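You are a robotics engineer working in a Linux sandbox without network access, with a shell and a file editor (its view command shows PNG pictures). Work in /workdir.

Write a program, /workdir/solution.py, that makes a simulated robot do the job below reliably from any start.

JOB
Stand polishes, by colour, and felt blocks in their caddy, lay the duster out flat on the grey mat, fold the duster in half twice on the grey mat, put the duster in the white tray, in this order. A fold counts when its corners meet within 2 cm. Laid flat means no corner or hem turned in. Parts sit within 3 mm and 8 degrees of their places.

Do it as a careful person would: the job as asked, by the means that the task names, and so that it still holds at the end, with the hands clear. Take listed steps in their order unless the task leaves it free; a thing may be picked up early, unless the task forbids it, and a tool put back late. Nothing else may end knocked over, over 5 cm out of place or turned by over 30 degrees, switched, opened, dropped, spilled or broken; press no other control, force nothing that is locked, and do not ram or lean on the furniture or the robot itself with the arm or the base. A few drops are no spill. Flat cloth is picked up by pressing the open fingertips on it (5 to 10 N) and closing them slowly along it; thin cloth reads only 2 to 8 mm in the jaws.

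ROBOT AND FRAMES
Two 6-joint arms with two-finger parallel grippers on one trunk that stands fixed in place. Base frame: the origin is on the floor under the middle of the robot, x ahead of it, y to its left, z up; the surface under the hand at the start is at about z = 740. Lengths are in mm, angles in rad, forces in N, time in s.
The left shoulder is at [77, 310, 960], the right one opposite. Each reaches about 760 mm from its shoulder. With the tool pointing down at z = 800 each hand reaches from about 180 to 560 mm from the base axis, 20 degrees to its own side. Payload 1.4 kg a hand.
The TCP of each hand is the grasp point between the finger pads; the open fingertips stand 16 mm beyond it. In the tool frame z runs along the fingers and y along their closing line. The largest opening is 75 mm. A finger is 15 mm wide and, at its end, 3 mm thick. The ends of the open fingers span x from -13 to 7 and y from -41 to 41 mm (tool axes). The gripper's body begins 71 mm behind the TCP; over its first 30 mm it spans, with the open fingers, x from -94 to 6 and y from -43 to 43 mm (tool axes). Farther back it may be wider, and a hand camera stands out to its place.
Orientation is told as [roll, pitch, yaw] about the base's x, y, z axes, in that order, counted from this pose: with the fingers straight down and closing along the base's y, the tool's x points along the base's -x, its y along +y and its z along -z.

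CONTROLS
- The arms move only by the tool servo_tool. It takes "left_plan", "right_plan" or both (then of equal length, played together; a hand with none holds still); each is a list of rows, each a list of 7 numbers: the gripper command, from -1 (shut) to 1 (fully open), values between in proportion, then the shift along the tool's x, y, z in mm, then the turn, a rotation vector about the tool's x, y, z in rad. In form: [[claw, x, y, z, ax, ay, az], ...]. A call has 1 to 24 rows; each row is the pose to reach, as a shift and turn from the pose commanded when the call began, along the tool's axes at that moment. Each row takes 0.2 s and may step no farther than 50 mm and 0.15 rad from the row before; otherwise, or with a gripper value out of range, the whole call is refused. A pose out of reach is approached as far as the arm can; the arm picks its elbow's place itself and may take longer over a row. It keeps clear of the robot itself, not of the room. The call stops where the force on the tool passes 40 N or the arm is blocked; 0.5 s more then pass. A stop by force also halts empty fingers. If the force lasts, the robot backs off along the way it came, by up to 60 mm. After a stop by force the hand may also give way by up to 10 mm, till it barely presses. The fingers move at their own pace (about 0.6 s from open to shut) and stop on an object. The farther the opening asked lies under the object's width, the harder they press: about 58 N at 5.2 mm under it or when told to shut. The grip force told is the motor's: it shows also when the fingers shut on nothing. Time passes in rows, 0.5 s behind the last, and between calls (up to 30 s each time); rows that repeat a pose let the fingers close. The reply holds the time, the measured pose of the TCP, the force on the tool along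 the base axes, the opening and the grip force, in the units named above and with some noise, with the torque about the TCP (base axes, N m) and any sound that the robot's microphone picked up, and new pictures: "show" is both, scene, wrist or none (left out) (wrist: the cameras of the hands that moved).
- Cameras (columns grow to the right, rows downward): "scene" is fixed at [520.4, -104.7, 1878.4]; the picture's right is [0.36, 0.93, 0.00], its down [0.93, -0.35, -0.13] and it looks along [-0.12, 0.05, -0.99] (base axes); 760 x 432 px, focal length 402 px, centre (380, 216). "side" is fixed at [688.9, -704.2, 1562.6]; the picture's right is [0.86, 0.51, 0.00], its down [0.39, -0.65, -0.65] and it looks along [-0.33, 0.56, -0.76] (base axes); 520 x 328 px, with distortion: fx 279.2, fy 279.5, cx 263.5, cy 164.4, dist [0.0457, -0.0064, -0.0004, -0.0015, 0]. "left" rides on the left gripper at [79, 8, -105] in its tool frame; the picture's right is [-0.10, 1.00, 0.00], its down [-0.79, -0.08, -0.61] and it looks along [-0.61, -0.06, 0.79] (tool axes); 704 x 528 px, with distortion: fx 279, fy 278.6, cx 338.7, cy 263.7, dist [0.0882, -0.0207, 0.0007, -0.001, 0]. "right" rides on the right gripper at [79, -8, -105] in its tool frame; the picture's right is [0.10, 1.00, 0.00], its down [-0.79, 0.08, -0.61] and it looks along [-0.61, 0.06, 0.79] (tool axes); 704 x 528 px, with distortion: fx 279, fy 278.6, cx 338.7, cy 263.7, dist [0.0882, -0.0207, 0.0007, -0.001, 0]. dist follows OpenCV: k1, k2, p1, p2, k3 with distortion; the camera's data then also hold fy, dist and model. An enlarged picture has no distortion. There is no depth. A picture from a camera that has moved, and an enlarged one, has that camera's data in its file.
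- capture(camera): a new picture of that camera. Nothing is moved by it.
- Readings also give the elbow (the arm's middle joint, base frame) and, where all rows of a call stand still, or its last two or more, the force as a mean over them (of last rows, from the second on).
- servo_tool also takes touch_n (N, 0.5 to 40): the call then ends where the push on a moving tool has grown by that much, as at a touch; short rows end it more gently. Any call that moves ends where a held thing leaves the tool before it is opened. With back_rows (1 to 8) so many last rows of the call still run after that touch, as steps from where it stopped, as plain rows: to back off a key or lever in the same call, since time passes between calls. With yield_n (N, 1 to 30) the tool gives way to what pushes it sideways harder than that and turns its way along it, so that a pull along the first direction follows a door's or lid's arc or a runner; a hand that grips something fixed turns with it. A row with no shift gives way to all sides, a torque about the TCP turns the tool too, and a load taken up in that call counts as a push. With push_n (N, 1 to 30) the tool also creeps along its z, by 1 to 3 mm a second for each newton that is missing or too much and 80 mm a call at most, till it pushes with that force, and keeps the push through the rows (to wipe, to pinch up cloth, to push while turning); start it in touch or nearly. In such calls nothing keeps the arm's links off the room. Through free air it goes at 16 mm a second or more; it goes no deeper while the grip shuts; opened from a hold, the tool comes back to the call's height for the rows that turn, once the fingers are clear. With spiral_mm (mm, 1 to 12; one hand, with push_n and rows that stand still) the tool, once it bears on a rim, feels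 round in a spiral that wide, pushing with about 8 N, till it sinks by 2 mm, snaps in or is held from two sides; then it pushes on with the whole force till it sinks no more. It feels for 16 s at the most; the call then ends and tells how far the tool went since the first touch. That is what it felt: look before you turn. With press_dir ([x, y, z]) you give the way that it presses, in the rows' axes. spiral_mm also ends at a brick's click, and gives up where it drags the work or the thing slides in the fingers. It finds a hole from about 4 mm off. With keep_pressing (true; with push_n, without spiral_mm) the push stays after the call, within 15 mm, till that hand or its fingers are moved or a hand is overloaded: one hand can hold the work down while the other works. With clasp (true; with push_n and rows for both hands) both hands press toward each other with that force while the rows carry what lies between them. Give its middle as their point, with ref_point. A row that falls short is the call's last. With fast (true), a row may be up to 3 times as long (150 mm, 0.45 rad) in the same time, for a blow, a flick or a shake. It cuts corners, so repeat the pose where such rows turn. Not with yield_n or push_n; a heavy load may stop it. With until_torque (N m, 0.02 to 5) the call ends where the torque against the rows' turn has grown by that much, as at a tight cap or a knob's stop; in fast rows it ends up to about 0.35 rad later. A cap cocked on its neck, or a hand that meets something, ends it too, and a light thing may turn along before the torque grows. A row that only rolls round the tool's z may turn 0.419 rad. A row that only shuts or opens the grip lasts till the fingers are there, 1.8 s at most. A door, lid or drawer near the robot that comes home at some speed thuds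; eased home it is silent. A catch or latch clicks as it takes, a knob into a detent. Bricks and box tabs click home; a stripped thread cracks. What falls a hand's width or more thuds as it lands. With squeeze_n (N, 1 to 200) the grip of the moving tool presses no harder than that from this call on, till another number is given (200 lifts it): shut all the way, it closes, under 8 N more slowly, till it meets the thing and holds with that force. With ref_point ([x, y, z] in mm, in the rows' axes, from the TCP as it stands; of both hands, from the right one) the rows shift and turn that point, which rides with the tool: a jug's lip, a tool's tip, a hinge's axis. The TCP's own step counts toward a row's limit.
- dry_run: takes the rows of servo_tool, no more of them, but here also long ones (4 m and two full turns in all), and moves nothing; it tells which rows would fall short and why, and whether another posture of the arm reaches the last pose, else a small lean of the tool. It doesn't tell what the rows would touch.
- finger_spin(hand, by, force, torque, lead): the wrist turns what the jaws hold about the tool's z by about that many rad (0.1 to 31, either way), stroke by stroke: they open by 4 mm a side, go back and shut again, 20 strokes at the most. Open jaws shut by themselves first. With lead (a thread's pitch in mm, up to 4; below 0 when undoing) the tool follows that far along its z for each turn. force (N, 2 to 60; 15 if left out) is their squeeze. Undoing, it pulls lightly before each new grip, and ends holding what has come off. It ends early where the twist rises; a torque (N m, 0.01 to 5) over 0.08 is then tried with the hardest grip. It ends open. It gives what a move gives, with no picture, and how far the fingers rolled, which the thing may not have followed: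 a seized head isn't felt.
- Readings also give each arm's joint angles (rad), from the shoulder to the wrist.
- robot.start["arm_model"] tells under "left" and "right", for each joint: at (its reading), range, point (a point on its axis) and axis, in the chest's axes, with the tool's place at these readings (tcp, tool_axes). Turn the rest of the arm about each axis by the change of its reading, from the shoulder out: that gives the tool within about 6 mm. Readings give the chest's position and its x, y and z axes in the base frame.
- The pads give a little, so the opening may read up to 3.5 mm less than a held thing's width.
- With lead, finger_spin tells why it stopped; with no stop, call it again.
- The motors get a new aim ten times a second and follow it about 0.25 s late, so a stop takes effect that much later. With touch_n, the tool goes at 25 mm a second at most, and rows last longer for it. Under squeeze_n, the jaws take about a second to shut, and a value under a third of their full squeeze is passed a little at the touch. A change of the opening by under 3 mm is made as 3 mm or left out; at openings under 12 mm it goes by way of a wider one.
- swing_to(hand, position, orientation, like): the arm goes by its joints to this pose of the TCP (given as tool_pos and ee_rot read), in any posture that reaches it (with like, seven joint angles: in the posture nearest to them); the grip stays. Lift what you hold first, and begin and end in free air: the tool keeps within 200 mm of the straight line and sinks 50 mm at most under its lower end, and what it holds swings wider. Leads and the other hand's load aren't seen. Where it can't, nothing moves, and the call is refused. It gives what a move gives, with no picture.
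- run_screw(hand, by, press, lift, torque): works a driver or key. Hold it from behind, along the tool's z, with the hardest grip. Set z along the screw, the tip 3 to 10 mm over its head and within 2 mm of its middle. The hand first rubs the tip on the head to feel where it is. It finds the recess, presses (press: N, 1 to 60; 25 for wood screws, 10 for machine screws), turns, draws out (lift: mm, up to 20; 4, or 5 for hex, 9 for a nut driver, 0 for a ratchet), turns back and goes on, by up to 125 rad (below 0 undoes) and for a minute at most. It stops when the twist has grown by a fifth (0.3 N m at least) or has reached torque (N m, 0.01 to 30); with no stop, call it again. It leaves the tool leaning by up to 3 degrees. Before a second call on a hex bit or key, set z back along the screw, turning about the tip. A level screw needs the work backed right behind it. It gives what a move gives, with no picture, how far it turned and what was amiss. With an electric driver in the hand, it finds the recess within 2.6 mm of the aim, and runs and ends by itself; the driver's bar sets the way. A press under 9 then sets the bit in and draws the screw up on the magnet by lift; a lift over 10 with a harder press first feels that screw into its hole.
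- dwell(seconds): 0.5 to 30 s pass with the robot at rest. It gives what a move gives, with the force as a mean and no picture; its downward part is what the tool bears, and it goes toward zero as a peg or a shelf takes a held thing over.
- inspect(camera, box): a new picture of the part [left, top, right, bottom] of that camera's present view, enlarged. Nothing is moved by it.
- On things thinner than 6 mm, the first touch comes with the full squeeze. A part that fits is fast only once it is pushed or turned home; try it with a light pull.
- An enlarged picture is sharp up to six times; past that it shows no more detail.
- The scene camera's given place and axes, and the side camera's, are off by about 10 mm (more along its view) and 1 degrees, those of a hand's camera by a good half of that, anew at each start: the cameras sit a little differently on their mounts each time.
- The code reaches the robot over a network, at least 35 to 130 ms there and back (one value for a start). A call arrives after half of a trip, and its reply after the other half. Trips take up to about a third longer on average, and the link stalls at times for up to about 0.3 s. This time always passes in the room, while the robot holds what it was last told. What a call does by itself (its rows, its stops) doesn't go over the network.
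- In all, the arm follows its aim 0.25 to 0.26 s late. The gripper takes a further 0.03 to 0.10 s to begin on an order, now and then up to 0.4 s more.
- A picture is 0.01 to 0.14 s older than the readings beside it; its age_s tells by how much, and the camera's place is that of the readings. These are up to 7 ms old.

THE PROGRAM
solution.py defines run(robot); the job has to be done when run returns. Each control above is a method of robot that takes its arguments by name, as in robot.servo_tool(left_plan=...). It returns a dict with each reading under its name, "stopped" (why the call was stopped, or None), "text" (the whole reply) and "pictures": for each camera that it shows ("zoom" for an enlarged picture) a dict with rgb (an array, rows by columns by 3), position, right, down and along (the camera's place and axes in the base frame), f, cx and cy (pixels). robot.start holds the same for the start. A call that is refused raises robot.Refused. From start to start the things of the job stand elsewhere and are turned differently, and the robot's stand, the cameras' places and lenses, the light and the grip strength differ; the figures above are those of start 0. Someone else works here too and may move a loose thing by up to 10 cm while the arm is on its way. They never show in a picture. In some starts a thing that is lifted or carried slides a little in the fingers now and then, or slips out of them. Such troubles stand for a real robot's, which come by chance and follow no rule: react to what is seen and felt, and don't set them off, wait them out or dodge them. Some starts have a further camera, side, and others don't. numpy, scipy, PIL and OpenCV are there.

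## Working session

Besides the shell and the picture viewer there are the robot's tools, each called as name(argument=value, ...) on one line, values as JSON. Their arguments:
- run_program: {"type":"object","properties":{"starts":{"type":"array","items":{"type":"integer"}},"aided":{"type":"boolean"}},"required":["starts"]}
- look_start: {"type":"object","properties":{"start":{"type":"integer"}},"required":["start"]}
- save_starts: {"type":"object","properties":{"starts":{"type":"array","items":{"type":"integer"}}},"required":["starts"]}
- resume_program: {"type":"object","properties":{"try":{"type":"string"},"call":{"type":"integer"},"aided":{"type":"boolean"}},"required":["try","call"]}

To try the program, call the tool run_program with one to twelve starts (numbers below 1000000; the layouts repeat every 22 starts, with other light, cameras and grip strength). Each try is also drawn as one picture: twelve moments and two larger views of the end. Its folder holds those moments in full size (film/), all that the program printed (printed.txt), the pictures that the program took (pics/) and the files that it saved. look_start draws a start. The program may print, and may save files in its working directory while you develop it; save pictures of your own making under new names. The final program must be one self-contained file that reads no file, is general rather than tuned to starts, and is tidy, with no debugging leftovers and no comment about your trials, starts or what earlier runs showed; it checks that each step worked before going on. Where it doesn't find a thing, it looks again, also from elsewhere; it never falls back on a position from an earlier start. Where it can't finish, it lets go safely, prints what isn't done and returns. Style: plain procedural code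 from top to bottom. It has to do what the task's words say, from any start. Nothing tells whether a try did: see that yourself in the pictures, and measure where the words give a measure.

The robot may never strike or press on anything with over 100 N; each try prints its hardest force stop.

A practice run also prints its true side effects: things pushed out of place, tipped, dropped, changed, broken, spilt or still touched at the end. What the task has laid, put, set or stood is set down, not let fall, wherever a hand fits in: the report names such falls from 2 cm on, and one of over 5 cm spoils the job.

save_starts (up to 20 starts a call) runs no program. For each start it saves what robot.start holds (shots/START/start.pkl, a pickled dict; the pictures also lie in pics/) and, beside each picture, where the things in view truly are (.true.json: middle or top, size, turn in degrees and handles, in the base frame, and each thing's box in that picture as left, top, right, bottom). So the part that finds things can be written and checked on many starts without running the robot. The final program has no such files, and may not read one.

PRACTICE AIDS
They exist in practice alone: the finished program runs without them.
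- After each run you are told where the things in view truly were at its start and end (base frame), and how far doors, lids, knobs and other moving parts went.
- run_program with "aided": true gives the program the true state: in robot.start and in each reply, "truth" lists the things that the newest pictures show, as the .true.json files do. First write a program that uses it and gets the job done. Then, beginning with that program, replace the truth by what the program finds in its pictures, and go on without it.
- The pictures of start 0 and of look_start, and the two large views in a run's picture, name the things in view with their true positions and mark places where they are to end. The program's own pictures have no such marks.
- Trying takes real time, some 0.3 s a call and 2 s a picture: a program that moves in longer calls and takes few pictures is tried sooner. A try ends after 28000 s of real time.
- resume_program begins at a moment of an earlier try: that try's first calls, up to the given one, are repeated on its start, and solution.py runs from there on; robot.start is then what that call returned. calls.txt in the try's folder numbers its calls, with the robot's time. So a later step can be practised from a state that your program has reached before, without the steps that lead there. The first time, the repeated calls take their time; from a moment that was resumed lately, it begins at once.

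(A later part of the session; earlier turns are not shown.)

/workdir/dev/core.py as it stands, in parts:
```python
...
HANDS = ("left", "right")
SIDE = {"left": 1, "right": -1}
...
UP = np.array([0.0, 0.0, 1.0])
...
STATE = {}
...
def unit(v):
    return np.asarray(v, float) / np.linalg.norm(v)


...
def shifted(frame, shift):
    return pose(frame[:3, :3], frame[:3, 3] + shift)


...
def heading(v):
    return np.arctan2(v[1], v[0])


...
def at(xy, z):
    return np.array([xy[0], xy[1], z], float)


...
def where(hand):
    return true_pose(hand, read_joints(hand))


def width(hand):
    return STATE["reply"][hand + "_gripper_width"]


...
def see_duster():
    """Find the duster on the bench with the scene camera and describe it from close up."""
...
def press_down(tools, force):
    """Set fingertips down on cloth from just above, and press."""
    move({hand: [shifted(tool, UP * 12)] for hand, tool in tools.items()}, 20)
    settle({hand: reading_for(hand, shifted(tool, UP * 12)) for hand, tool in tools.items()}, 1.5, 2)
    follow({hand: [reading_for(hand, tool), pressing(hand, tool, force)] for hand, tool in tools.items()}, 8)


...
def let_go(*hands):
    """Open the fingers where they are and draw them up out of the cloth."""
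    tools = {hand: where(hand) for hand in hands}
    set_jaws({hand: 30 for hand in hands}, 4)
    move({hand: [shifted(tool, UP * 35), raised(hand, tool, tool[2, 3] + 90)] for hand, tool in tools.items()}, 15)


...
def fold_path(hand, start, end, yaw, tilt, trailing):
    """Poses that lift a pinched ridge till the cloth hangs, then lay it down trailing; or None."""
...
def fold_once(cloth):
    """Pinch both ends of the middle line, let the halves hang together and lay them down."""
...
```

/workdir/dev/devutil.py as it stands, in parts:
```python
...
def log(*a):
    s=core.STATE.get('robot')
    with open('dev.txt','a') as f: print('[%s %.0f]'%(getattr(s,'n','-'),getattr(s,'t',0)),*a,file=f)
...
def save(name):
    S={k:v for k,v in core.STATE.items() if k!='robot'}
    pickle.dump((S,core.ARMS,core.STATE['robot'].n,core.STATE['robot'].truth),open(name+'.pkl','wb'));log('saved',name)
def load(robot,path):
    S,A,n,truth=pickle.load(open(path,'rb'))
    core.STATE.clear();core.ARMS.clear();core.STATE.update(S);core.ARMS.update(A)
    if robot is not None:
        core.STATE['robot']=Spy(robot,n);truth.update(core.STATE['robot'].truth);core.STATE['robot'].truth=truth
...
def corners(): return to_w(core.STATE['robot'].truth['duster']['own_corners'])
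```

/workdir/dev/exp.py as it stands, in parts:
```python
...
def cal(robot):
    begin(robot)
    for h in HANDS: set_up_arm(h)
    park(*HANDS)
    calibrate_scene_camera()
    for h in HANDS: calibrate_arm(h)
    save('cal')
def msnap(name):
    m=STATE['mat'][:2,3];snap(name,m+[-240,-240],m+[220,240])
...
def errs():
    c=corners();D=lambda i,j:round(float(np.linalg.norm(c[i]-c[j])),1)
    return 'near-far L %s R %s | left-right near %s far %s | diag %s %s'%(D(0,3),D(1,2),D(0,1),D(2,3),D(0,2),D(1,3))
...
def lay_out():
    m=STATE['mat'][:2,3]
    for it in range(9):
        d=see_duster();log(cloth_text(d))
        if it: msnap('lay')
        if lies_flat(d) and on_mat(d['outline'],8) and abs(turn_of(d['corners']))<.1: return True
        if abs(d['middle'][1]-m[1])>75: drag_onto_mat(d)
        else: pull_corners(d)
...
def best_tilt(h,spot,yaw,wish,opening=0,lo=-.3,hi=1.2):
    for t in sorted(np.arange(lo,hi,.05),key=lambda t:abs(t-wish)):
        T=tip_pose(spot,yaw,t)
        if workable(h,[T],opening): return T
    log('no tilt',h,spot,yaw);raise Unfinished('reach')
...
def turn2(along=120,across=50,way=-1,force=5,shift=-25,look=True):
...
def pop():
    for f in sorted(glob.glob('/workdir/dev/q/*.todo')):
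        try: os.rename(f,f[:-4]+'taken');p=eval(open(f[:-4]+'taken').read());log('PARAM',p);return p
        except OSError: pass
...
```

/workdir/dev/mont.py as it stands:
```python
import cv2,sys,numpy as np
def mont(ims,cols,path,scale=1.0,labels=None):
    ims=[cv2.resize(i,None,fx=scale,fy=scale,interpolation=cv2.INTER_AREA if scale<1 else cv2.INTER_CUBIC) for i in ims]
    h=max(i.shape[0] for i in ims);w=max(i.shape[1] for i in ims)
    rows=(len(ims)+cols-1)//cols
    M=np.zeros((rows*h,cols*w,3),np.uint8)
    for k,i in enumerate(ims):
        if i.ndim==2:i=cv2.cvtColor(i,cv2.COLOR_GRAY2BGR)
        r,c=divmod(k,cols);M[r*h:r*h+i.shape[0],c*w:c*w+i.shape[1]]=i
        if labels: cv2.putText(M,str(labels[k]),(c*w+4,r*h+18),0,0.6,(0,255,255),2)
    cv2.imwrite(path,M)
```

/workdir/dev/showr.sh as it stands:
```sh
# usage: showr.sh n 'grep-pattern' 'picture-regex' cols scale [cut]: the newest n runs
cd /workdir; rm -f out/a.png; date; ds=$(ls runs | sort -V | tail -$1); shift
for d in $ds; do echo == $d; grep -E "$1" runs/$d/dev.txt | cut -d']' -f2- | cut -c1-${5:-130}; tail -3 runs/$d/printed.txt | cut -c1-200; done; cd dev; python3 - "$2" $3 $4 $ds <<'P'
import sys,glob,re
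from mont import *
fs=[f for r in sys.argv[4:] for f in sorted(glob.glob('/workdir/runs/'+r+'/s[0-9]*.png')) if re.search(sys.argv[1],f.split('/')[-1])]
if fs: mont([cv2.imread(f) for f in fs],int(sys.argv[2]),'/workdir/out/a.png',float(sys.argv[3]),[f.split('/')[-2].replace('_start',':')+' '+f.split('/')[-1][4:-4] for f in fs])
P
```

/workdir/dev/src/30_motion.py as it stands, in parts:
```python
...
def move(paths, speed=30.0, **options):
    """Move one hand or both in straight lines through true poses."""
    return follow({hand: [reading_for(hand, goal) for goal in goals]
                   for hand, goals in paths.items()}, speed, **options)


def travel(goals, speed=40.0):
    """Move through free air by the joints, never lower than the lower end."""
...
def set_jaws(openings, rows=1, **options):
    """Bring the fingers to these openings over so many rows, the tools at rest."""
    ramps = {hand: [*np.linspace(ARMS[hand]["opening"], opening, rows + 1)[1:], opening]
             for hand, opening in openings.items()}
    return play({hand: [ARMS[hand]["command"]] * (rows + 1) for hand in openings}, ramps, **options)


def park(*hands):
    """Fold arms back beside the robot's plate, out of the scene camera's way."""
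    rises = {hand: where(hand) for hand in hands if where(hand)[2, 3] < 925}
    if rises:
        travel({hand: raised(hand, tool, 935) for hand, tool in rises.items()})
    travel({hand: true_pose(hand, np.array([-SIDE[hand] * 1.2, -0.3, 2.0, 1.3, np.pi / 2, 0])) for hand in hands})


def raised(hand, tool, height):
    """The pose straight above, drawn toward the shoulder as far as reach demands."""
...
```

View /workdir/out/a.png

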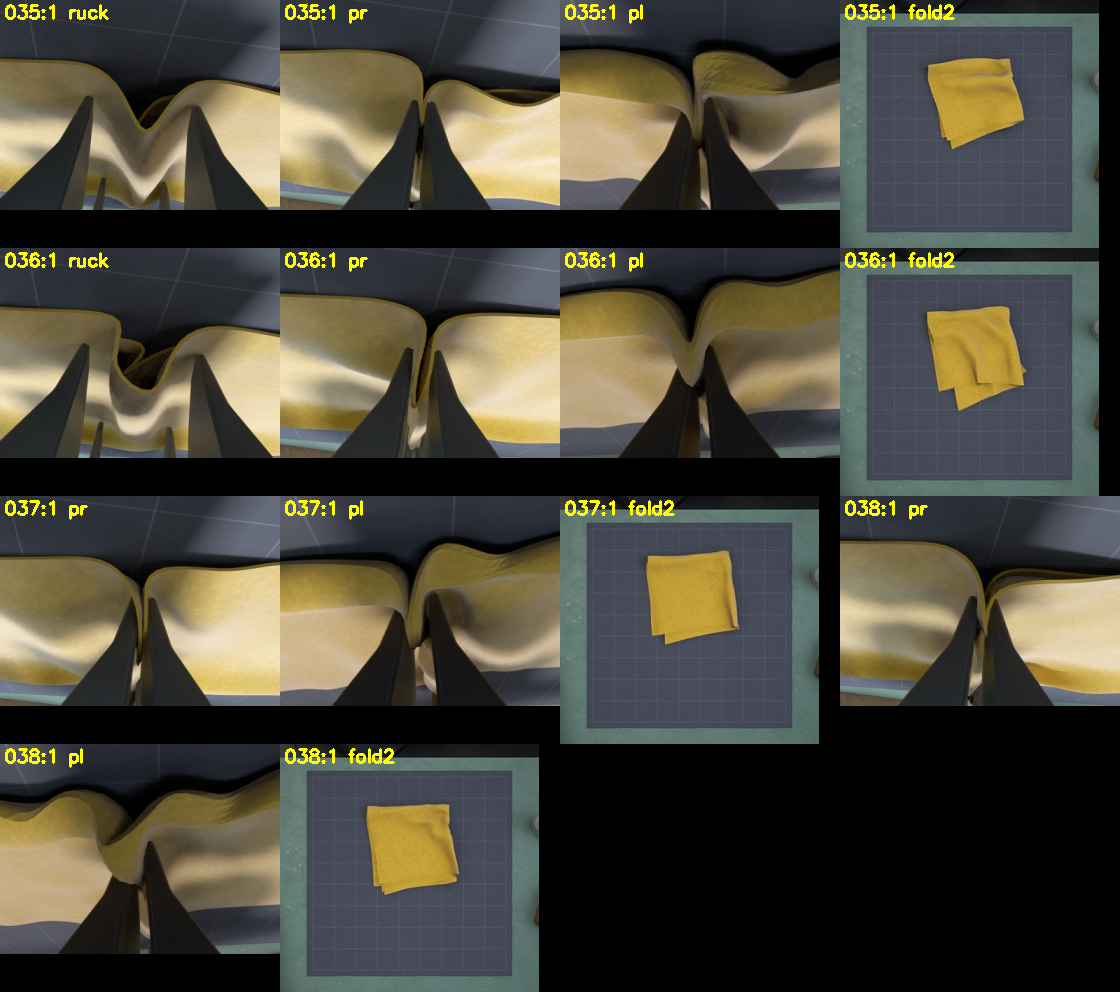

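```bash
cd /workdir/dev; python3 - <<'E'
import json,glob,numpy as np
for s in range(22):
    for t in json.load(open(glob.glob('/workdir/shots/%d/pics/*scene*.true.json'%s)[0])):
        if t['name']=='duster':
            c=np.array(t['own_corners'])
            if c[:,2].min()>738 and t['lies_open']>.98: print(s,np.linalg.norm(c-np.roll(c,1,0),axis=1).round(),np.linalg.norm(c[:2]-c[2:],axis=1).round())
E
cat >> exp.py <<'E'
def tb():
    STATE['robot'].capture(camera='scene');c=corners()[:,:2];return c
def ptrial(seq,op,force,opl=50,ins=18,insl=20,rate=4.5,final=False,tilt=.62,endx=-110):
    m=STATE['mat'][:2,3];d=see_duster();c=d['corners'];c0=corners()[:,:2]
    tr=unit(c[1]-c[0]);across=np.array([-tr[1],tr[0]]);mids={'right':c[:2].mean(0),'left':.6*c[:2].mean(0)+.4*c[2:].mean(0)}
    G={};P={};O={'left':opl,'right':op}
    for h,side in (('right',d['sides'][0]),('left',d['sides'][2])):
        inw=-SIDE[h]*across;st=side[np.abs((side-mids[h])@tr).argmin()]+inw*(ins if h=='right' else insl)
        G[h]=best_tilt(h,at(st,744),heading(inw),tilt,O[h],.5,.76)
        if final: P[h]=fold_path(h,st,st+m+[endx,0]-d['middle'],heading(inw),tilt,tr)
    set_jaws(O);travel({h:raised(h,shifted(G[h],at(SIDE[h]*across*40,0)),900) for h in HANDS});travel({h:raised(h,shifted(G[h],at(SIDE[h]*across*10,0)),830) for h in HANDS})
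    press_down(G,force)
    for hs in {'S':[HANDS],'R':[['right'],['left']],'L':[['left'],['right']]}[seq]: set_jaws({h:0 for h in hs},int(op/rate))
    g=tb()-c0;far=np.argsort(-c0[:,0]);B=[i for i in far if i in (0,1)];T=[i for i in far if i in (2,3)]
    dd=((g[B[0]]-g[T[0]])@tr-(g[B[1]]-g[T[1]])@tr)/2
    txt='PT %s op %d F %d: WL %.1f WR %.1f d %.1f T %.0f'%(seq,op,force,width('left'),width('right'),dd,(g[T[1]]-g[T[0]])@tr/2)
    if final and 2.3<width('right')<6:
        move({h:[shifted(G[h],UP*15)] for h in HANDS},10);move(P,15);let_go(*HANDS)
    else:
        final=False;set_jaws({h:70 for h in HANDS},8);move({h:[shifted(G[h],UP*40)] for h in HANDS},10)
    move({h:[shifted(where(h),at(SIDE[h]*across*60,20))] for h in HANDS});park(*HANDS)
    e=tb();log(txt,'B-T',np.round([e[B[0]]-e[T[0]],e[B[1]]-e[T[1]]]).astype(int).tolist())
    if final: msnap('fold2');log('F2',errs());save('fold2')
    return final
E
cat > ../solution.py <<'E'
import sys,os; sys.path.insert(0,'/workdir/dev')
from exp import *
def run(robot):
    s=int(os.getcwd().split('start')[-1]);k=[1,2,3,5,7,9,11,14,15,16,17,21].index(s)
    cal(robot)
    if not lay_out(): return
    save('laid')
    fold_once(see_duster());msnap('fold1');log('F1',errs());save('fold1')
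    turn2(look=False);save('turned')
    e=tb();log('PT0 B-T',np.round([e[0]-e[3],e[1]-e[2]]).astype(int).tolist())
    seq='SRL'[k%3];op=(36,44)[k//3%2];F=(6,10)[k//6]
    for i in range(4):
        if ptrial(seq,op,F,final=i>=2): break
E
```

```text
Traceback (most recent call last):
  File "<stdin>", line 4, in <module>
TypeError: string indices must be integers, not 'str'
```

run_program(starts=[1,2,3,5,7,9,11,14,15,16,17,21], aided=true)

```text
start 1: the program ran to its end; ended at 403 s after 194 calls; force stops 0; side effects: none; picture: runs/039_start1/film.png
truly, at the start (base frame, mm): polish caddy middle [568.0, 323.0, 757.0], turned -109.0 degrees; coarse polish middle [425.0, 316.0, 786.0], turned 13.0 degrees; medium polish middle [385.0, 208.0, 786.0], turned 0.0 degrees; fine polish middle [366.0, 272.0, 786.0], turned -140.0 degrees; felt block middle [437.0, 439.0, 772.0], turned -112.0 degrees; felt block middle [294.0, 265.0, 772.0], turned 75.0 degrees; duster middle [391.0, -354.0, 740.0], its own corners [[244.0, -189.0, 735.0], [239.0, -490.0, 716.0], [530.0, -512.0, 741.0], [546.0, -211.0, 745.0]], 100% lying open; grey mat top [475.0, -30.0, 742.0], turned -90.0 degrees; white tray top [661.0, -379.0, 744.0], turned -86.0 degrees; tray middle [661.0, -379.0, 752.0], turned -86.0 degrees
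truly, at the end (base frame, mm): polish caddy middle [568.0, 323.0, 757.0], turned -109.0 degrees; coarse polish middle [425.0, 316.0, 786.0], turned 13.0 degrees; medium polish middle [384.0, 210.0, 786.0], turned 5.0 degrees; fine polish middle [366.0, 272.0, 786.0], turned -140.0 degrees; felt block middle [437.0, 439.0, 772.0], turned -112.0 degrees; felt block middle [294.0, 265.0, 772.0], turned 75.0 degrees; duster middle [406.0, -21.0, 744.0], its own corners [[573.0, -42.0, 743.0], [302.0, -135.0, 743.0], [309.0, -142.0, 745.0], [567.0, -40.0, 746.0]], 51% lying open; grey mat top [475.0, -30.0, 742.0], turned -90.0 degrees; white tray top [661.0, -379.0, 744.0], turned -86.0 degrees

start 2: the program ran to its end; ended at 366 s after 189 calls; force stops 0; side effects: none; picture: runs/039_start2/film.png
truly, at the start (base frame, mm): polish caddy middle [528.0, 469.0, 757.0], turned -79.0 degrees; coarse polish middle [329.0, 467.0, 786.0], turned -139.0 degrees; medium polish middle [348.0, 402.0, 786.0], turned 11.0 degrees; fine polish middle [424.0, 612.0, 786.0], turned 8.0 degrees; felt block middle [352.0, 632.0, 772.0], turned 163.0 degrees; felt block middle [259.0, 403.0, 772.0], turned 5.0 degrees; duster middle [345.0, -204.0, 741.0], its own corners [[193.0, -43.0, 736.0], [187.0, -345.0, 730.0], [488.0, -359.0, 741.0], [496.0, -57.0, 746.0]], 100% lying open; grey mat top [425.0, 120.0, 742.0], turned -90.0 degrees; white tray top [633.0, -188.0, 744.0], turned -73.0 degrees; tray middle [633.0, -188.0, 752.0], turned -73.0 degrees
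truly, at the end (base frame, mm): polish caddy middle [528.0, 469.0, 757.0], turned -79.0 degrees; coarse polish middle [329.0, 467.0, 786.0], turned -139.0 degrees; medium polish middle [348.0, 402.0, 786.0], turned 11.0 degrees; fine polish middle [424.0, 612.0, 786.0], turned 8.0 degrees; felt block middle [352.0, 632.0, 772.0], turned 163.0 degrees; felt block middle [259.0, 403.0, 772.0], turned 5.0 degrees; duster middle [354.0, 176.0, 752.0], its own corners [[459.0, 216.0, 743.0], [439.0, 197.0, 744.0], [432.0, 192.0, 743.0], [466.0, 158.0, 744.0]], 30% lying open; grey mat top [425.0, 120.0, 742.0], turned -90.0 degrees; white tray top [633.0, -188.0, 744.0], turned -73.0 degrees

start 3: the program ran to its end; ended at 413 s after 202 calls; force stops 0; side effects: none; picture: runs/039_start3/film.png
truly, at the start (base frame, mm): polish caddy middle [589.0, 420.0, 757.0], turned 112.0 degrees; coarse polish middle [455.0, 392.0, 786.0], turned -70.0 degrees; medium polish middle [458.0, 278.0, 787.0], turned 126.0 degrees; fine polish middle [385.0, 570.0, 786.0], turned -64.0 degrees; felt block middle [318.0, 472.0, 772.0], turned 108.0 degrees; felt block middle [353.0, 387.0, 772.0], turned -59.0 degrees; duster middle [388.0, -279.0, 740.0], its own corners [[237.0, -125.0, 720.0], [238.0, -426.0, 728.0], [538.0, -427.0, 741.0], [533.0, -125.0, 742.0]], 100% lying open; grey mat top [475.0, 70.0, 742.0], turned -90.0 degrees; white tray top [687.0, -272.0, 744.0], turned -82.0 degrees
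truly, at the end (base frame, mm): polish caddy middle [589.0, 420.0, 757.0], turned 112.0 degrees; coarse polish middle [455.0, 392.0, 786.0], turned -70.0 degrees; medium polish middle [458.0, 278.0, 787.0], turned 125.0 degrees; fine polish middle [385.0, 570.0, 786.0], turned -64.0 degrees; felt block middle [318.0, 472.0, 772.0], turned 108.0 degrees; felt block middle [353.0, 387.0, 772.0], turned -59.0 degrees; duster middle [438.0, 82.0, 745.0], its own corners [[604.0, 51.0, 743.0], [312.0, -17.0, 744.0], [327.0, -29.0, 743.0], [588.0, 47.0, 744.0]], 51% lying open; grey mat top [475.0, 70.0, 742.0], turned -90.0 degrees; white tray top [687.0, -272.0, 744.0], turned -82.0 degrees

start 5: the program crashed; ended at 230 s after 135 calls; force stops 0; side effects: none; picture: runs/039_start5/film.png
truly, at the start (base frame, mm): polish caddy middle [496.0, 501.0, 757.0], turned -97.0 degrees; coarse polish middle [398.0, 559.0, 786.0], turned 70.0 degrees; medium polish middle [373.0, 433.0, 786.0], turned 101.0 degrees; fine polish middle [336.0, 500.0, 786.0], turned -142.0 degrees; felt block middle [281.0, 608.0, 772.0], turned -58.0 degrees; felt block middle [265.0, 412.0, 772.0], turned -84.0 degrees; duster middle [357.0, -162.0, 741.0], its own corners [[203.0, -3.0, 741.0], [199.0, -304.0, 741.0], [503.0, -314.0, 741.0], [506.0, -14.0, 744.0]], 100% lying open; grey mat top [425.0, 170.0, 742.0], turned -90.0 degrees; white tray top [615.0, -155.0, 744.0], turned -88.0 degrees; tray middle [615.0, -155.0, 752.0], turned -88.0 degrees
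truly, at the end (base frame, mm): polish caddy middle [496.0, 501.0, 757.0], turned -97.0 degrees; coarse polish middle [398.0, 559.0, 786.0], turned 70.0 degrees; medium polish middle [373.0, 433.0, 786.0], turned 101.0 degrees; fine polish middle [336.0, 500.0, 786.0], turned -142.0 degrees; felt block middle [281.0, 608.0, 772.0], turned -58.0 degrees; felt block middle [265.0, 412.0, 772.0], turned -84.0 degrees; duster middle [441.0, 120.0, 744.0], its own corners [[610.0, 140.0, 743.0], [353.0, -16.0, 743.0], [356.0, -22.0, 745.0], [606.0, 143.0, 746.0]], 53% lying open; grey mat top [425.0, 170.0, 742.0], turned -90.0 degrees; white tray top [615.0, -155.0, 744.0], turned -88.0 degrees
Traceback (most recent call last):
  File "solution.py", line 13, in run
    if ptrial(seq,op,F,final=i>=2): break
       ~~~~~~^^^^^^^^^^^^^^^^^^^^^
  File "/workdir/dev/exp.py", line 332, in ptrial
    G[h]=best_tilt(h,at(st,744),heading(inw),tilt,O[h],.5,.76)
         ~~~~~~~~~^^^^^^^^^^^^^^^^^^^^^^^^^^^^^^^^^^^^^^^^^^^^
  File "/workdir/dev/exp.py", line 213, in best_tilt
    log('no tilt',h,spot,yaw);raise Unfinished('reach')
                              ^^^^^^^^^^^^^^^^^^^^^^^^^
core.Unfinished: reach

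start 7: the program ran to its end; ended at 400 s after 201 calls; force stops 0; side effects: none; picture: runs/039_start7/film.png
truly, at the start (base frame, mm): polish caddy middle [581.0, 479.0, 757.0], turned -109.0 degrees; coarse polish middle [408.0, 454.0, 786.0], turned 50.0 degrees; medium polish middle [449.0, 345.0, 786.0], turned 28.0 degrees; fine polish middle [425.0, 568.0, 786.0], turned 168.0 degrees; felt block middle [321.0, 576.0, 772.0], turned 9.0 degrees; felt block middle [315.0, 399.0, 772.0], turned 22.0 degrees; duster middle [399.0, -238.0, 742.0], its own corners [[263.0, -64.0, 743.0], [237.0, -363.0, 718.0], [529.0, -403.0, 741.0], [562.0, -117.0, 741.0]], 100% lying open; grey mat top [475.0, 120.0, 742.0], turned -90.0 degrees; white tray top [671.0, -224.0, 744.0], turned -64.0 degrees
truly, at the end (base frame, mm): polish caddy middle [581.0, 479.0, 757.0], turned -109.0 degrees; coarse polish middle [408.0, 454.0, 786.0], turned 50.0 degrees; medium polish middle [449.0, 345.0, 786.0], turned 28.0 degrees; fine polish middle [425.0, 568.0, 786.0], turned 168.0 degrees; felt block middle [321.0, 576.0, 772.0], turned 9.0 degrees; felt block middle [315.0, 399.0, 772.0], turned 22.0 degrees; duster middle [419.0, 142.0, 749.0], its own corners [[526.0, 111.0, 743.0], [511.0, 123.0, 744.0], [509.0, 108.0, 743.0], [513.0, 105.0, 748.0]], 27% lying open; grey mat top [475.0, 120.0, 742.0], turned -90.0 degrees; white tray top [671.0, -224.0, 744.0], turned -64.0 degrees

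start 9: the program ran to its end; ended at 462 s after 204 calls; force stops 0; side effects: none; picture: runs/039_start9/film.png
truly, at the start (base frame, mm): polish caddy middle [543.0, 451.0, 757.0], turned -108.0 degrees; coarse polish middle [373.0, 373.0, 786.0], turned -140.0 degrees; medium polish middle [405.0, 307.0, 786.0], turned -84.0 degrees; fine polish middle [308.0, 565.0, 786.0], turned -32.0 degrees; felt block middle [340.0, 494.0, 772.0], turned 58.0 degrees; felt block middle [278.0, 361.0, 772.0], turned 131.0 degrees; duster middle [349.0, -351.0, 741.0], its own corners [[188.0, -199.0, 735.0], [197.0, -501.0, 741.0], [501.0, -496.0, 741.0], [491.0, -195.0, 742.0]], 100% lying open; grey mat top [425.0, 70.0, 742.0], turned -90.0 degrees; white tray top [657.0, -248.0, 744.0], turned -89.0 degrees
truly, at the end (base frame, mm): polish caddy middle [543.0, 451.0, 757.0], turned -108.0 degrees; coarse polish middle [373.0, 373.0, 786.0], turned -140.0 degrees; medium polish middle [405.0, 307.0, 786.0], turned -84.0 degrees; fine polish middle [308.0, 565.0, 786.0], turned -32.0 degrees; felt block middle [340.0, 494.0, 772.0], turned 58.0 degrees; felt block middle [278.0, 361.0, 772.0], turned 131.0 degrees; duster middle [374.0, 70.0, 751.0], its own corners [[461.0, 0.0, 743.0], [453.0, 21.0, 743.0], [439.0, 6.0, 743.0], [454.0, 7.0, 747.0]], 26% lying open; grey mat top [425.0, 70.0, 742.0], turned -90.0 degrees; white tray top [657.0, -248.0, 744.0], turned -89.0 degrees

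start 11: the program ran to its end; ended at 417 s after 197 calls; force stops 0; side effects: pk felt1 on the floor; picture: runs/039_start11/film.png
truly, at the start (base frame, mm): polish caddy middle [552.0, 415.0, 757.0], turned 69.0 degrees; coarse polish middle [384.0, 261.0, 786.0], turned 53.0 degrees; medium polish middle [501.0, 232.0, 786.0], turned 94.0 degrees; fine polish middle [396.0, 328.0, 786.0], turned -80.0 degrees; felt block middle [312.0, 366.0, 772.0], turned 100.0 degrees; felt block middle [329.0, 229.0, 772.0], turned 177.0 degrees; duster middle [390.0, -365.0, 740.0], its own corners [[238.0, -207.0, 728.0], [237.0, -509.0, 727.0], [537.0, -516.0, 741.0], [538.0, -214.0, 744.0]], 100% lying open; grey mat top [475.0, -30.0, 742.0], turned -90.0 degrees; white tray top [663.0, -352.0, 744.0], turned -90.0 degrees
truly, at the end (base frame, mm): polish caddy middle [552.0, 415.0, 757.0], turned 69.0 degrees; coarse polish middle [382.0, 263.0, 786.0], turned 56.0 degrees; medium polish middle [501.0, 232.0, 786.0], turned 94.0 degrees; fine polish middle [396.0, 328.0, 786.0], turned -80.0 degrees; felt block middle [312.0, 366.0, 772.0], turned 100.0 degrees; felt block middle [238.0, 189.0, 11.0], turned -121.0 degrees; duster middle [356.0, 128.0, 742.0], its own corners [[523.0, 184.0, 741.0], [297.0, -11.0, 743.0], [274.0, -18.0, 743.0], [511.0, 156.0, 745.0]], 51% lying open; grey mat top [475.0, -30.0, 742.0], turned -90.0 degrees; white tray top [663.0, -352.0, 744.0], turned -90.0 degrees

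start 14: the program ran to its end; ended at 319 s after 184 calls; force stops 0; side effects: none; picture: runs/039_start14/film.png
truly, at the start (base frame, mm): polish caddy middle [530.0, 410.0, 757.0], turned -67.0 degrees; coarse polish middle [292.0, 392.0, 786.0], turned 133.0 degrees; medium polish middle [372.0, 267.0, 786.0], turned -91.0 degrees; fine polish middle [409.0, 440.0, 786.0], turned 66.0 degrees; felt block middle [311.0, 461.0, 772.0], turned -90.0 degrees; felt block middle [391.0, 322.0, 772.0], turned 77.0 degrees; duster middle [358.0, -376.0, 741.0], its own corners [[195.0, -225.0, 741.0], [207.0, -527.0, 741.0], [511.0, -521.0, 741.0], [499.0, -219.0, 742.0]], 100% lying open; grey mat top [425.0, 20.0, 742.0], turned -90.0 degrees; white tray top [633.0, -304.0, 744.0], turned -93.0 degrees
truly, at the end (base frame, mm): polish caddy middle [530.0, 410.0, 757.0], turned -67.0 degrees; coarse polish middle [292.0, 392.0, 786.0], turned 133.0 degrees; medium polish middle [385.0, 319.0, 772.0], turned -54.0 degrees; fine polish middle [409.0, 440.0, 786.0], turned 66.0 degrees; felt block middle [311.0, 461.0, 772.0], turned -90.0 degrees; felt block middle [401.0, 364.0, 751.0], turned 61.0 degrees; duster middle [410.0, 30.0, 743.0], its own corners [[263.0, 164.0, 743.0], [247.0, -103.0, 743.0], [545.0, -130.0, 743.0], [563.0, 170.0, 744.0]], 100% lying open; grey mat top [425.0, 20.0, 742.0], turned -90.0 degrees; white tray top [633.0, -304.0, 744.0], turned -93.0 degrees

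start 15: the program ran to its end; ended at 392 s after 194 calls; force stops 0; side effects: none; picture: runs/039_start15/film.png
truly, at the start (base frame, mm): polish caddy middle [541.0, 361.0, 757.0], turned 87.0 degrees; coarse polish middle [432.0, 414.0, 786.0], turned -63.0 degrees; medium polish middle [353.0, 265.0, 786.0], turned 44.0 degrees; fine polish middle [367.0, 396.0, 786.0], turned 45.0 degrees; felt block middle [357.0, 524.0, 772.0], turned 155.0 degrees; felt block middle [280.0, 295.0, 772.0], turned 79.0 degrees; duster middle [352.0, -344.0, 741.0], its own corners [[195.0, -187.0, 740.0], [196.0, -489.0, 740.0], [500.0, -494.0, 741.0], [499.0, -192.0, 742.0]], 100% lying open; grey mat top [425.0, 20.0, 742.0], turned -90.0 degrees; white tray top [654.0, -319.0, 744.0], turned -93.0 degrees
truly, at the end (base frame, mm): polish caddy middle [541.0, 361.0, 757.0], turned 87.0 degrees; coarse polish middle [432.0, 414.0, 786.0], turned -63.0 degrees; medium polish middle [353.0, 265.0, 786.0], turned 44.0 degrees; fine polish middle [367.0, 396.0, 786.0], turned 45.0 degrees; felt block middle [357.0, 524.0, 772.0], turned 155.0 degrees; felt block middle [280.0, 295.0, 772.0], turned 79.0 degrees; duster middle [386.0, 16.0, 747.0], its own corners [[478.0, -52.0, 743.0], [455.0, -21.0, 743.0], [440.0, -49.0, 743.0], [440.0, -73.0, 745.0]], 31% lying open; grey mat top [425.0, 20.0, 742.0], turned -90.0 degrees; white tray top [654.0, -319.0, 744.0], turned -93.0 degrees

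start 16: the program ran to its end; ended at 386 s after 199 calls; force stops 0; side effects: none; picture: runs/039_start16/film.png
truly, at the start (base frame, mm): polish caddy middle [532.0, 384.0, 757.0], turned -87.0 degrees; coarse polish middle [416.0, 338.0, 786.0], turned 100.0 degrees; medium polish middle [412.0, 267.0, 786.0], turned 71.0 degrees; fine polish middle [465.0, 550.0, 786.0], turned 46.0 degrees; felt block middle [344.0, 400.0, 772.0], turned -5.0 degrees; felt block middle [249.0, 352.0, 772.0], turned 44.0 degrees; duster middle [346.0, -309.0, 741.0], its own corners [[185.0, -161.0, 726.0], [198.0, -463.0, 741.0], [502.0, -451.0, 741.0], [484.0, -150.0, 746.0]], 100% lying open; grey mat top [425.0, 20.0, 742.0], turned -90.0 degrees; white tray top [610.0, -291.0, 744.0], turned -83.0 degrees
truly, at the end (base frame, mm): polish caddy middle [532.0, 384.0, 757.0], turned -87.0 degrees; coarse polish middle [416.0, 338.0, 786.0], turned 100.0 degrees; medium polish middle [412.0, 267.0, 786.0], turned 71.0 degrees; fine polish middle [465.0, 550.0, 786.0], turned 46.0 degrees; felt block middle [344.0, 400.0, 772.0], turned -5.0 degrees; felt block middle [249.0, 352.0, 772.0], turned 44.0 degrees; duster middle [388.0, 43.0, 752.0], its own corners [[486.0, 41.0, 744.0], [444.0, 24.0, 743.0], [458.0, -56.0, 743.0], [459.0, -11.0, 746.0]], 32% lying open; grey mat top [425.0, 20.0, 742.0], turned -90.0 degrees; white tray top [610.0, -291.0, 744.0], turned -83.0 degrees

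start 17: the program ran to its end; ended at 414 s after 202 calls; force stops 0; side effects: none; picture: runs/039_start17/film.png
truly, at the start (base frame, mm): polish caddy middle [547.0, 505.0, 757.0], turned -78.0 degrees; coarse polish middle [371.0, 515.0, 786.0], turned 88.0 degrees; medium polish middle [374.0, 378.0, 786.0], turned -178.0 degrees; fine polish middle [378.0, 587.0, 786.0], turned -29.0 degrees; felt block middle [310.0, 519.0, 772.0], turned -108.0 degrees; felt block middle [445.0, 428.0, 772.0], turned -136.0 degrees; duster middle [393.0, -177.0, 740.0], its own corners [[241.0, -16.0, 735.0], [237.0, -318.0, 727.0], [537.0, -331.0, 741.0], [543.0, -30.0, 742.0]], 100% lying open; grey mat top [475.0, 170.0, 742.0], turned -90.0 degrees; white tray top [660.0, -178.0, 744.0], turned -83.0 degrees
truly, at the end (base frame, mm): polish caddy middle [547.0, 505.0, 757.0], turned -78.0 degrees; coarse polish middle [371.0, 515.0, 786.0], turned 88.0 degrees; medium polish middle [374.0, 378.0, 786.0], turned -178.0 degrees; fine polish middle [378.0, 587.0, 786.0], turned -29.0 degrees; felt block middle [310.0, 519.0, 772.0], turned -108.0 degrees; felt block middle [445.0, 428.0, 772.0], turned -136.0 degrees; duster middle [442.0, 196.0, 755.0], its own corners [[561.0, 207.0, 743.0], [493.0, 183.0, 745.0], [484.0, 152.0, 743.0], [499.0, 150.0, 743.0]], 32% lying open; grey mat top [475.0, 170.0, 742.0], turned -90.0 degrees; white tray top [660.0, -178.0, 744.0], turned -83.0 degrees

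start 21: the program ran to its end; ended at 317 s after 184 calls; force stops 0; side effects: none; picture: runs/039_start21/film.png
truly, at the start (base frame, mm): polish caddy middle [594.0, 418.0, 757.0], turned -104.0 degrees; coarse polish middle [464.0, 419.0, 786.0], turned 169.0 degrees; medium polish middle [420.0, 329.0, 786.0], turned 76.0 degrees; fine polish middle [451.0, 487.0, 786.0], turned 2.0 degrees; felt block middle [331.0, 392.0, 772.0], turned 52.0 degrees; felt block middle [325.0, 323.0, 772.0], turned 74.0 degrees; duster middle [389.0, -311.0, 741.0], its own corners [[238.0, -152.0, 730.0], [238.0, -452.0, 721.0], [534.0, -463.0, 741.0], [536.0, -165.0, 753.0]], 100% lying open; grey mat top [475.0, 70.0, 742.0], turned -90.0 degrees; white tray top [662.0, -274.0, 744.0], turned -72.0 degrees; tray middle [662.0, -274.0, 752.0], turned -72.0 degrees
truly, at the end (base frame, mm): polish caddy middle [594.0, 418.0, 757.0], turned -104.0 degrees; coarse polish middle [464.0, 419.0, 786.0], turned 169.0 degrees; medium polish middle [422.0, 386.0, 757.0], turned -4.0 degrees; fine polish middle [451.0, 487.0, 786.0], turned 2.0 degrees; felt block middle [331.0, 392.0, 772.0], turned 52.0 degrees; felt block middle [325.0, 323.0, 772.0], turned 74.0 degrees; duster middle [458.0, 89.0, 744.0], its own corners [[314.0, 217.0, 743.0], [293.0, -37.0, 743.0], [590.0, -73.0, 743.0], [611.0, 223.0, 744.0]], 97% lying open; grey mat top [475.0, 70.0, 742.0], turned -90.0 degrees; white tray top [662.0, -274.0, 744.0], turned -72.0 degrees
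```

```bash
cd /workdir/dev; bash showr.sh 12 'PT|F2|call.*(arm|force)' 'turned|fold2' 8 0.55 150
```

```text
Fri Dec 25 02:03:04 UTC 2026
== 039_start1
 PT0 B-T [[3, -4], [2, 4]]
 PT S op 36 F 6: WL 6.6 WR 2.1 d 1.6 T 16 B-T [[4, -3], [1, 4]]
 PT S op 36 F 6: WL 8.1 WR 2.4 d 1.4 T 19 B-T [[-1, -8], [-10, 9]]
 PT S op 36 F 6: WL 3.0 WR 2.1 d 5.6 T 8 B-T [[-1, -5], [-13, 10]]
 PT S op 36 F 6: WL 6.3 WR 2.1 d 5.3 T 11 B-T [[6, -2], [-7, 7]]
== 039_start2
 call 118 servo_tool stopped: None ["left hand out of reach, approached as far as the arm can: row 2 (row 2: the arm would meet the robot's body; shor
 call 119 servo_tool stopped: None ["left hand out of reach, approached as far as the arm can: row 1 (row 1: the arm would meet the robot's body; shor
 call 120 servo_tool stopped: None ["left hand out of reach, approached as far as the arm can: row 1 (row 1: the arm would meet the robot's body; shor
 call 121 servo_tool stopped: None ["left hand out of reach, approached as far as the arm can: row 2 (row 2: the arm would meet the robot's body; shor
 call 122 servo_tool stopped: None ["left hand out of reach, approached as far as the arm can: row 1 (row 1: the arm would meet the robot's body; shor
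 PT0 B-T [[1, 28], [12, 15]]
 call 146 servo_tool stopped: None ["right hand out of reach, approached as far as the arm can: row 3 (row 3: the arm can't take that pose from this p
 PT R op 36 F 6: WL 1.8 WR 2.0 d 13.6 T 15 B-T [[4, 35], [1, 14]]
 PT R op 36 F 6: WL 2.9 WR 3.4 d 2.3 T 10 B-T [[1, 34], [7, 15]]
 PT R op 36 F 6: WL 2.1 WR 2.5 d 6.9 T 13 B-T [[-7, 58], [7, 5]]
 F2 near-far L 58.4 R 8.7 | left-right near 27.6 far 48.1 | diag 36.1 47.4
== 039_start3
 PT0 B-T [[3, -3], [0, 4]]
 PT L op 36 F 6: WL 0.0 WR 2.5 d 16.3 T 20 B-T [[11, 6], [-8, 9]]
 PT L op 36 F 6: WL 2.8 WR 2.0 d 3.8 T 6 B-T [[10, 7], [-11, 11]]
 PT L op 36 F 6: WL 3.5 WR 2.0 d 5.4 T 6 B-T [[15, 6], [-15, 12]]
 PT L op 36 F 6: WL 2.8 WR 2.0 d 1.6 T 5 B-T [[16, 4], [-15, 12]]
== 039_start5
 call 121 servo_tool stopped: None ["left hand out of reach, approached as far as the arm can: row 2 (row 2: the arm would meet the robot's body; shor
 call 122 servo_tool stopped: None ["left hand out of reach, approached as far as the arm can: row 1 (row 1: the arm would meet the robot's body; shor
 call 123 servo_tool stopped: None ["left hand out of reach, approached as far as the arm can: row 1 (row 1: the arm would meet the robot's body; shor
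 call 124 servo_tool stopped: None ["left hand out of reach, approached as far as the arm can: row 2 (row 2: the arm would meet the robot's body; shor
 PT0 B-T [[4, -3], [-3, 6]]
    log('no tilt',h,spot,yaw);raise Unfinished('reach')
                              ^^^^^^^^^^^^^^^^^^^^^^^^^
core.Unfinished: reach
== 039_start7
 PT0 B-T [[2, -7], [1, 5]]
 PT R op 44 F 6: WL 5.9 WR 2.2 d 5.9 T 13 B-T [[6, -6], [3, 6]]
 PT R op 44 F 6: WL 7.0 WR 5.3 d 5.1 T 19 B-T [[10, -1], [2, 5]]
 PT R op 44 F 6: WL 3.1 WR 4.8 d 4.4 T 18 B-T [[13, 6], [2, 15]]
 F2 near-far L 15.2 R 15.2 | left-right near 19.2 far 7.1 | diag 17.3 18.5
== 039_start9
 PT0 B-T [[3, -3], [1, 4]]
 PT L op 44 F 6: WL 2.7 WR 3.8 d 1.6 T 14 B-T [[7, -3], [0, 1]]
 PT L op 44 F 6: WL 2.7 WR 3.8 d -0.5 T 12 B-T [[5, -4], [1, 2]]
 PT L op 44 F 6: WL 2.9 WR 6.3 d 1.0 T 14 B-T [[6, -2], [1, 2]]
 PT L op 44 F 6: WL 2.7 WR 3.8 d 0.5 T 12 B-T [[7, -7], [14, 15]]
 F2 near-far L 10.7 R 20.5 | left-right near 22.5 far 15.6 | diag 22.8 14.6
== 039_start11
 PT0 B-T [[20, 23], [17, 7]]
 PT S op 36 F 10: WL 1.7 WR 2.7 d 2.1 T 17 B-T [[11, 30], [14, 9]]
 PT S op 36 F 10: WL 1.9 WR 2.9 d 2.7 T 18 B-T [[3, 31], [10, 13]]
 PT S op 36 F 10: WL 2.9 WR 2.1 d 1.0 T 13 B-T [[8, 20], [7, 5]]
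 call 194 servo_tool stopped: None ["left hand out of reach, approached as far as the arm can: row 4 (row 4: the arm would meet the robot's body; shor
 PT S op 36 F 10: WL 6.5 WR 2.1 d 5.1 T 7 B-T [[12, 28], [23, 7]]
== 039_start14
 call 168 servo_tool stopped: None ["left hand out of reach, approached as far as the arm can: row 3 (row 3: the arm would meet the robot's body; shor
== 039_start15
 PT0 B-T [[3, -3], [-1, 3]]
 PT L op 36 F 10: WL 3.2 WR 0.0 d 3.1 T 0 B-T [[0, -7], [-2, 2]]
 PT L op 36 F 10: WL 2.7 WR 2.7 d 1.0 T 13 B-T [[-6, -9], [-2, 3]]
 PT L op 36 F 10: WL 2.7 WR 2.4 d 9.0 T 11 B-T [[38, 21], [15, 28]]
 F2 near-far L 43.5 R 31.8 | left-right near 38.6 far 24.1 | diag 38.1 54.2
== 039_start16
 call 135 servo_tool stopped: None ["right hand out of reach, approached as far as the arm can: row 9 (row 9: the arm would meet the robot's body; sho
 PT0 B-T [[4, -1], [0, 4]]
 PT S op 44 F 10: WL 0.0 WR 0.0 d -0.8 T -4 B-T [[16, 9], [1, 3]]
 PT S op 44 F 10: WL 1.7 WR 4.1 d -0.1 T 14 B-T [[13, 12], [4, -1]]
 PT S op 44 F 10: WL 2.7 WR 2.4 d 5.6 T 10 B-T [[27, 52], [-14, 80]]
 F2 near-far L 58.6 R 81.2 | left-right near 45.3 far 45.1 | diag 101.0 38.2
== 039_start17
 call 136 servo_tool stopped: None ['right hand out of reach, approached as far as the arm can: row 4 (row 4: the arm would meet the other arm; short 
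 PT0 B-T [[15, 31], [19, 6]]
 PT R op 44 F 10: WL 1.8 WR 2.0 d 13.4 T 16 B-T [[33, 59], [19, 7]]
 PT R op 44 F 10: WL 5.2 WR 2.0 d 4.8 T 3 B-T [[30, 55], [11, 13]]
 PT R op 44 F 10: WL 1.8 WR 5.5 d 6.4 T 9 B-T [[62, 57], [9, 31]]
 F2 near-far L 84.2 R 32.3 | left-right near 72.1 far 15.1 | diag 94.6 33.6
== 039_start21
```

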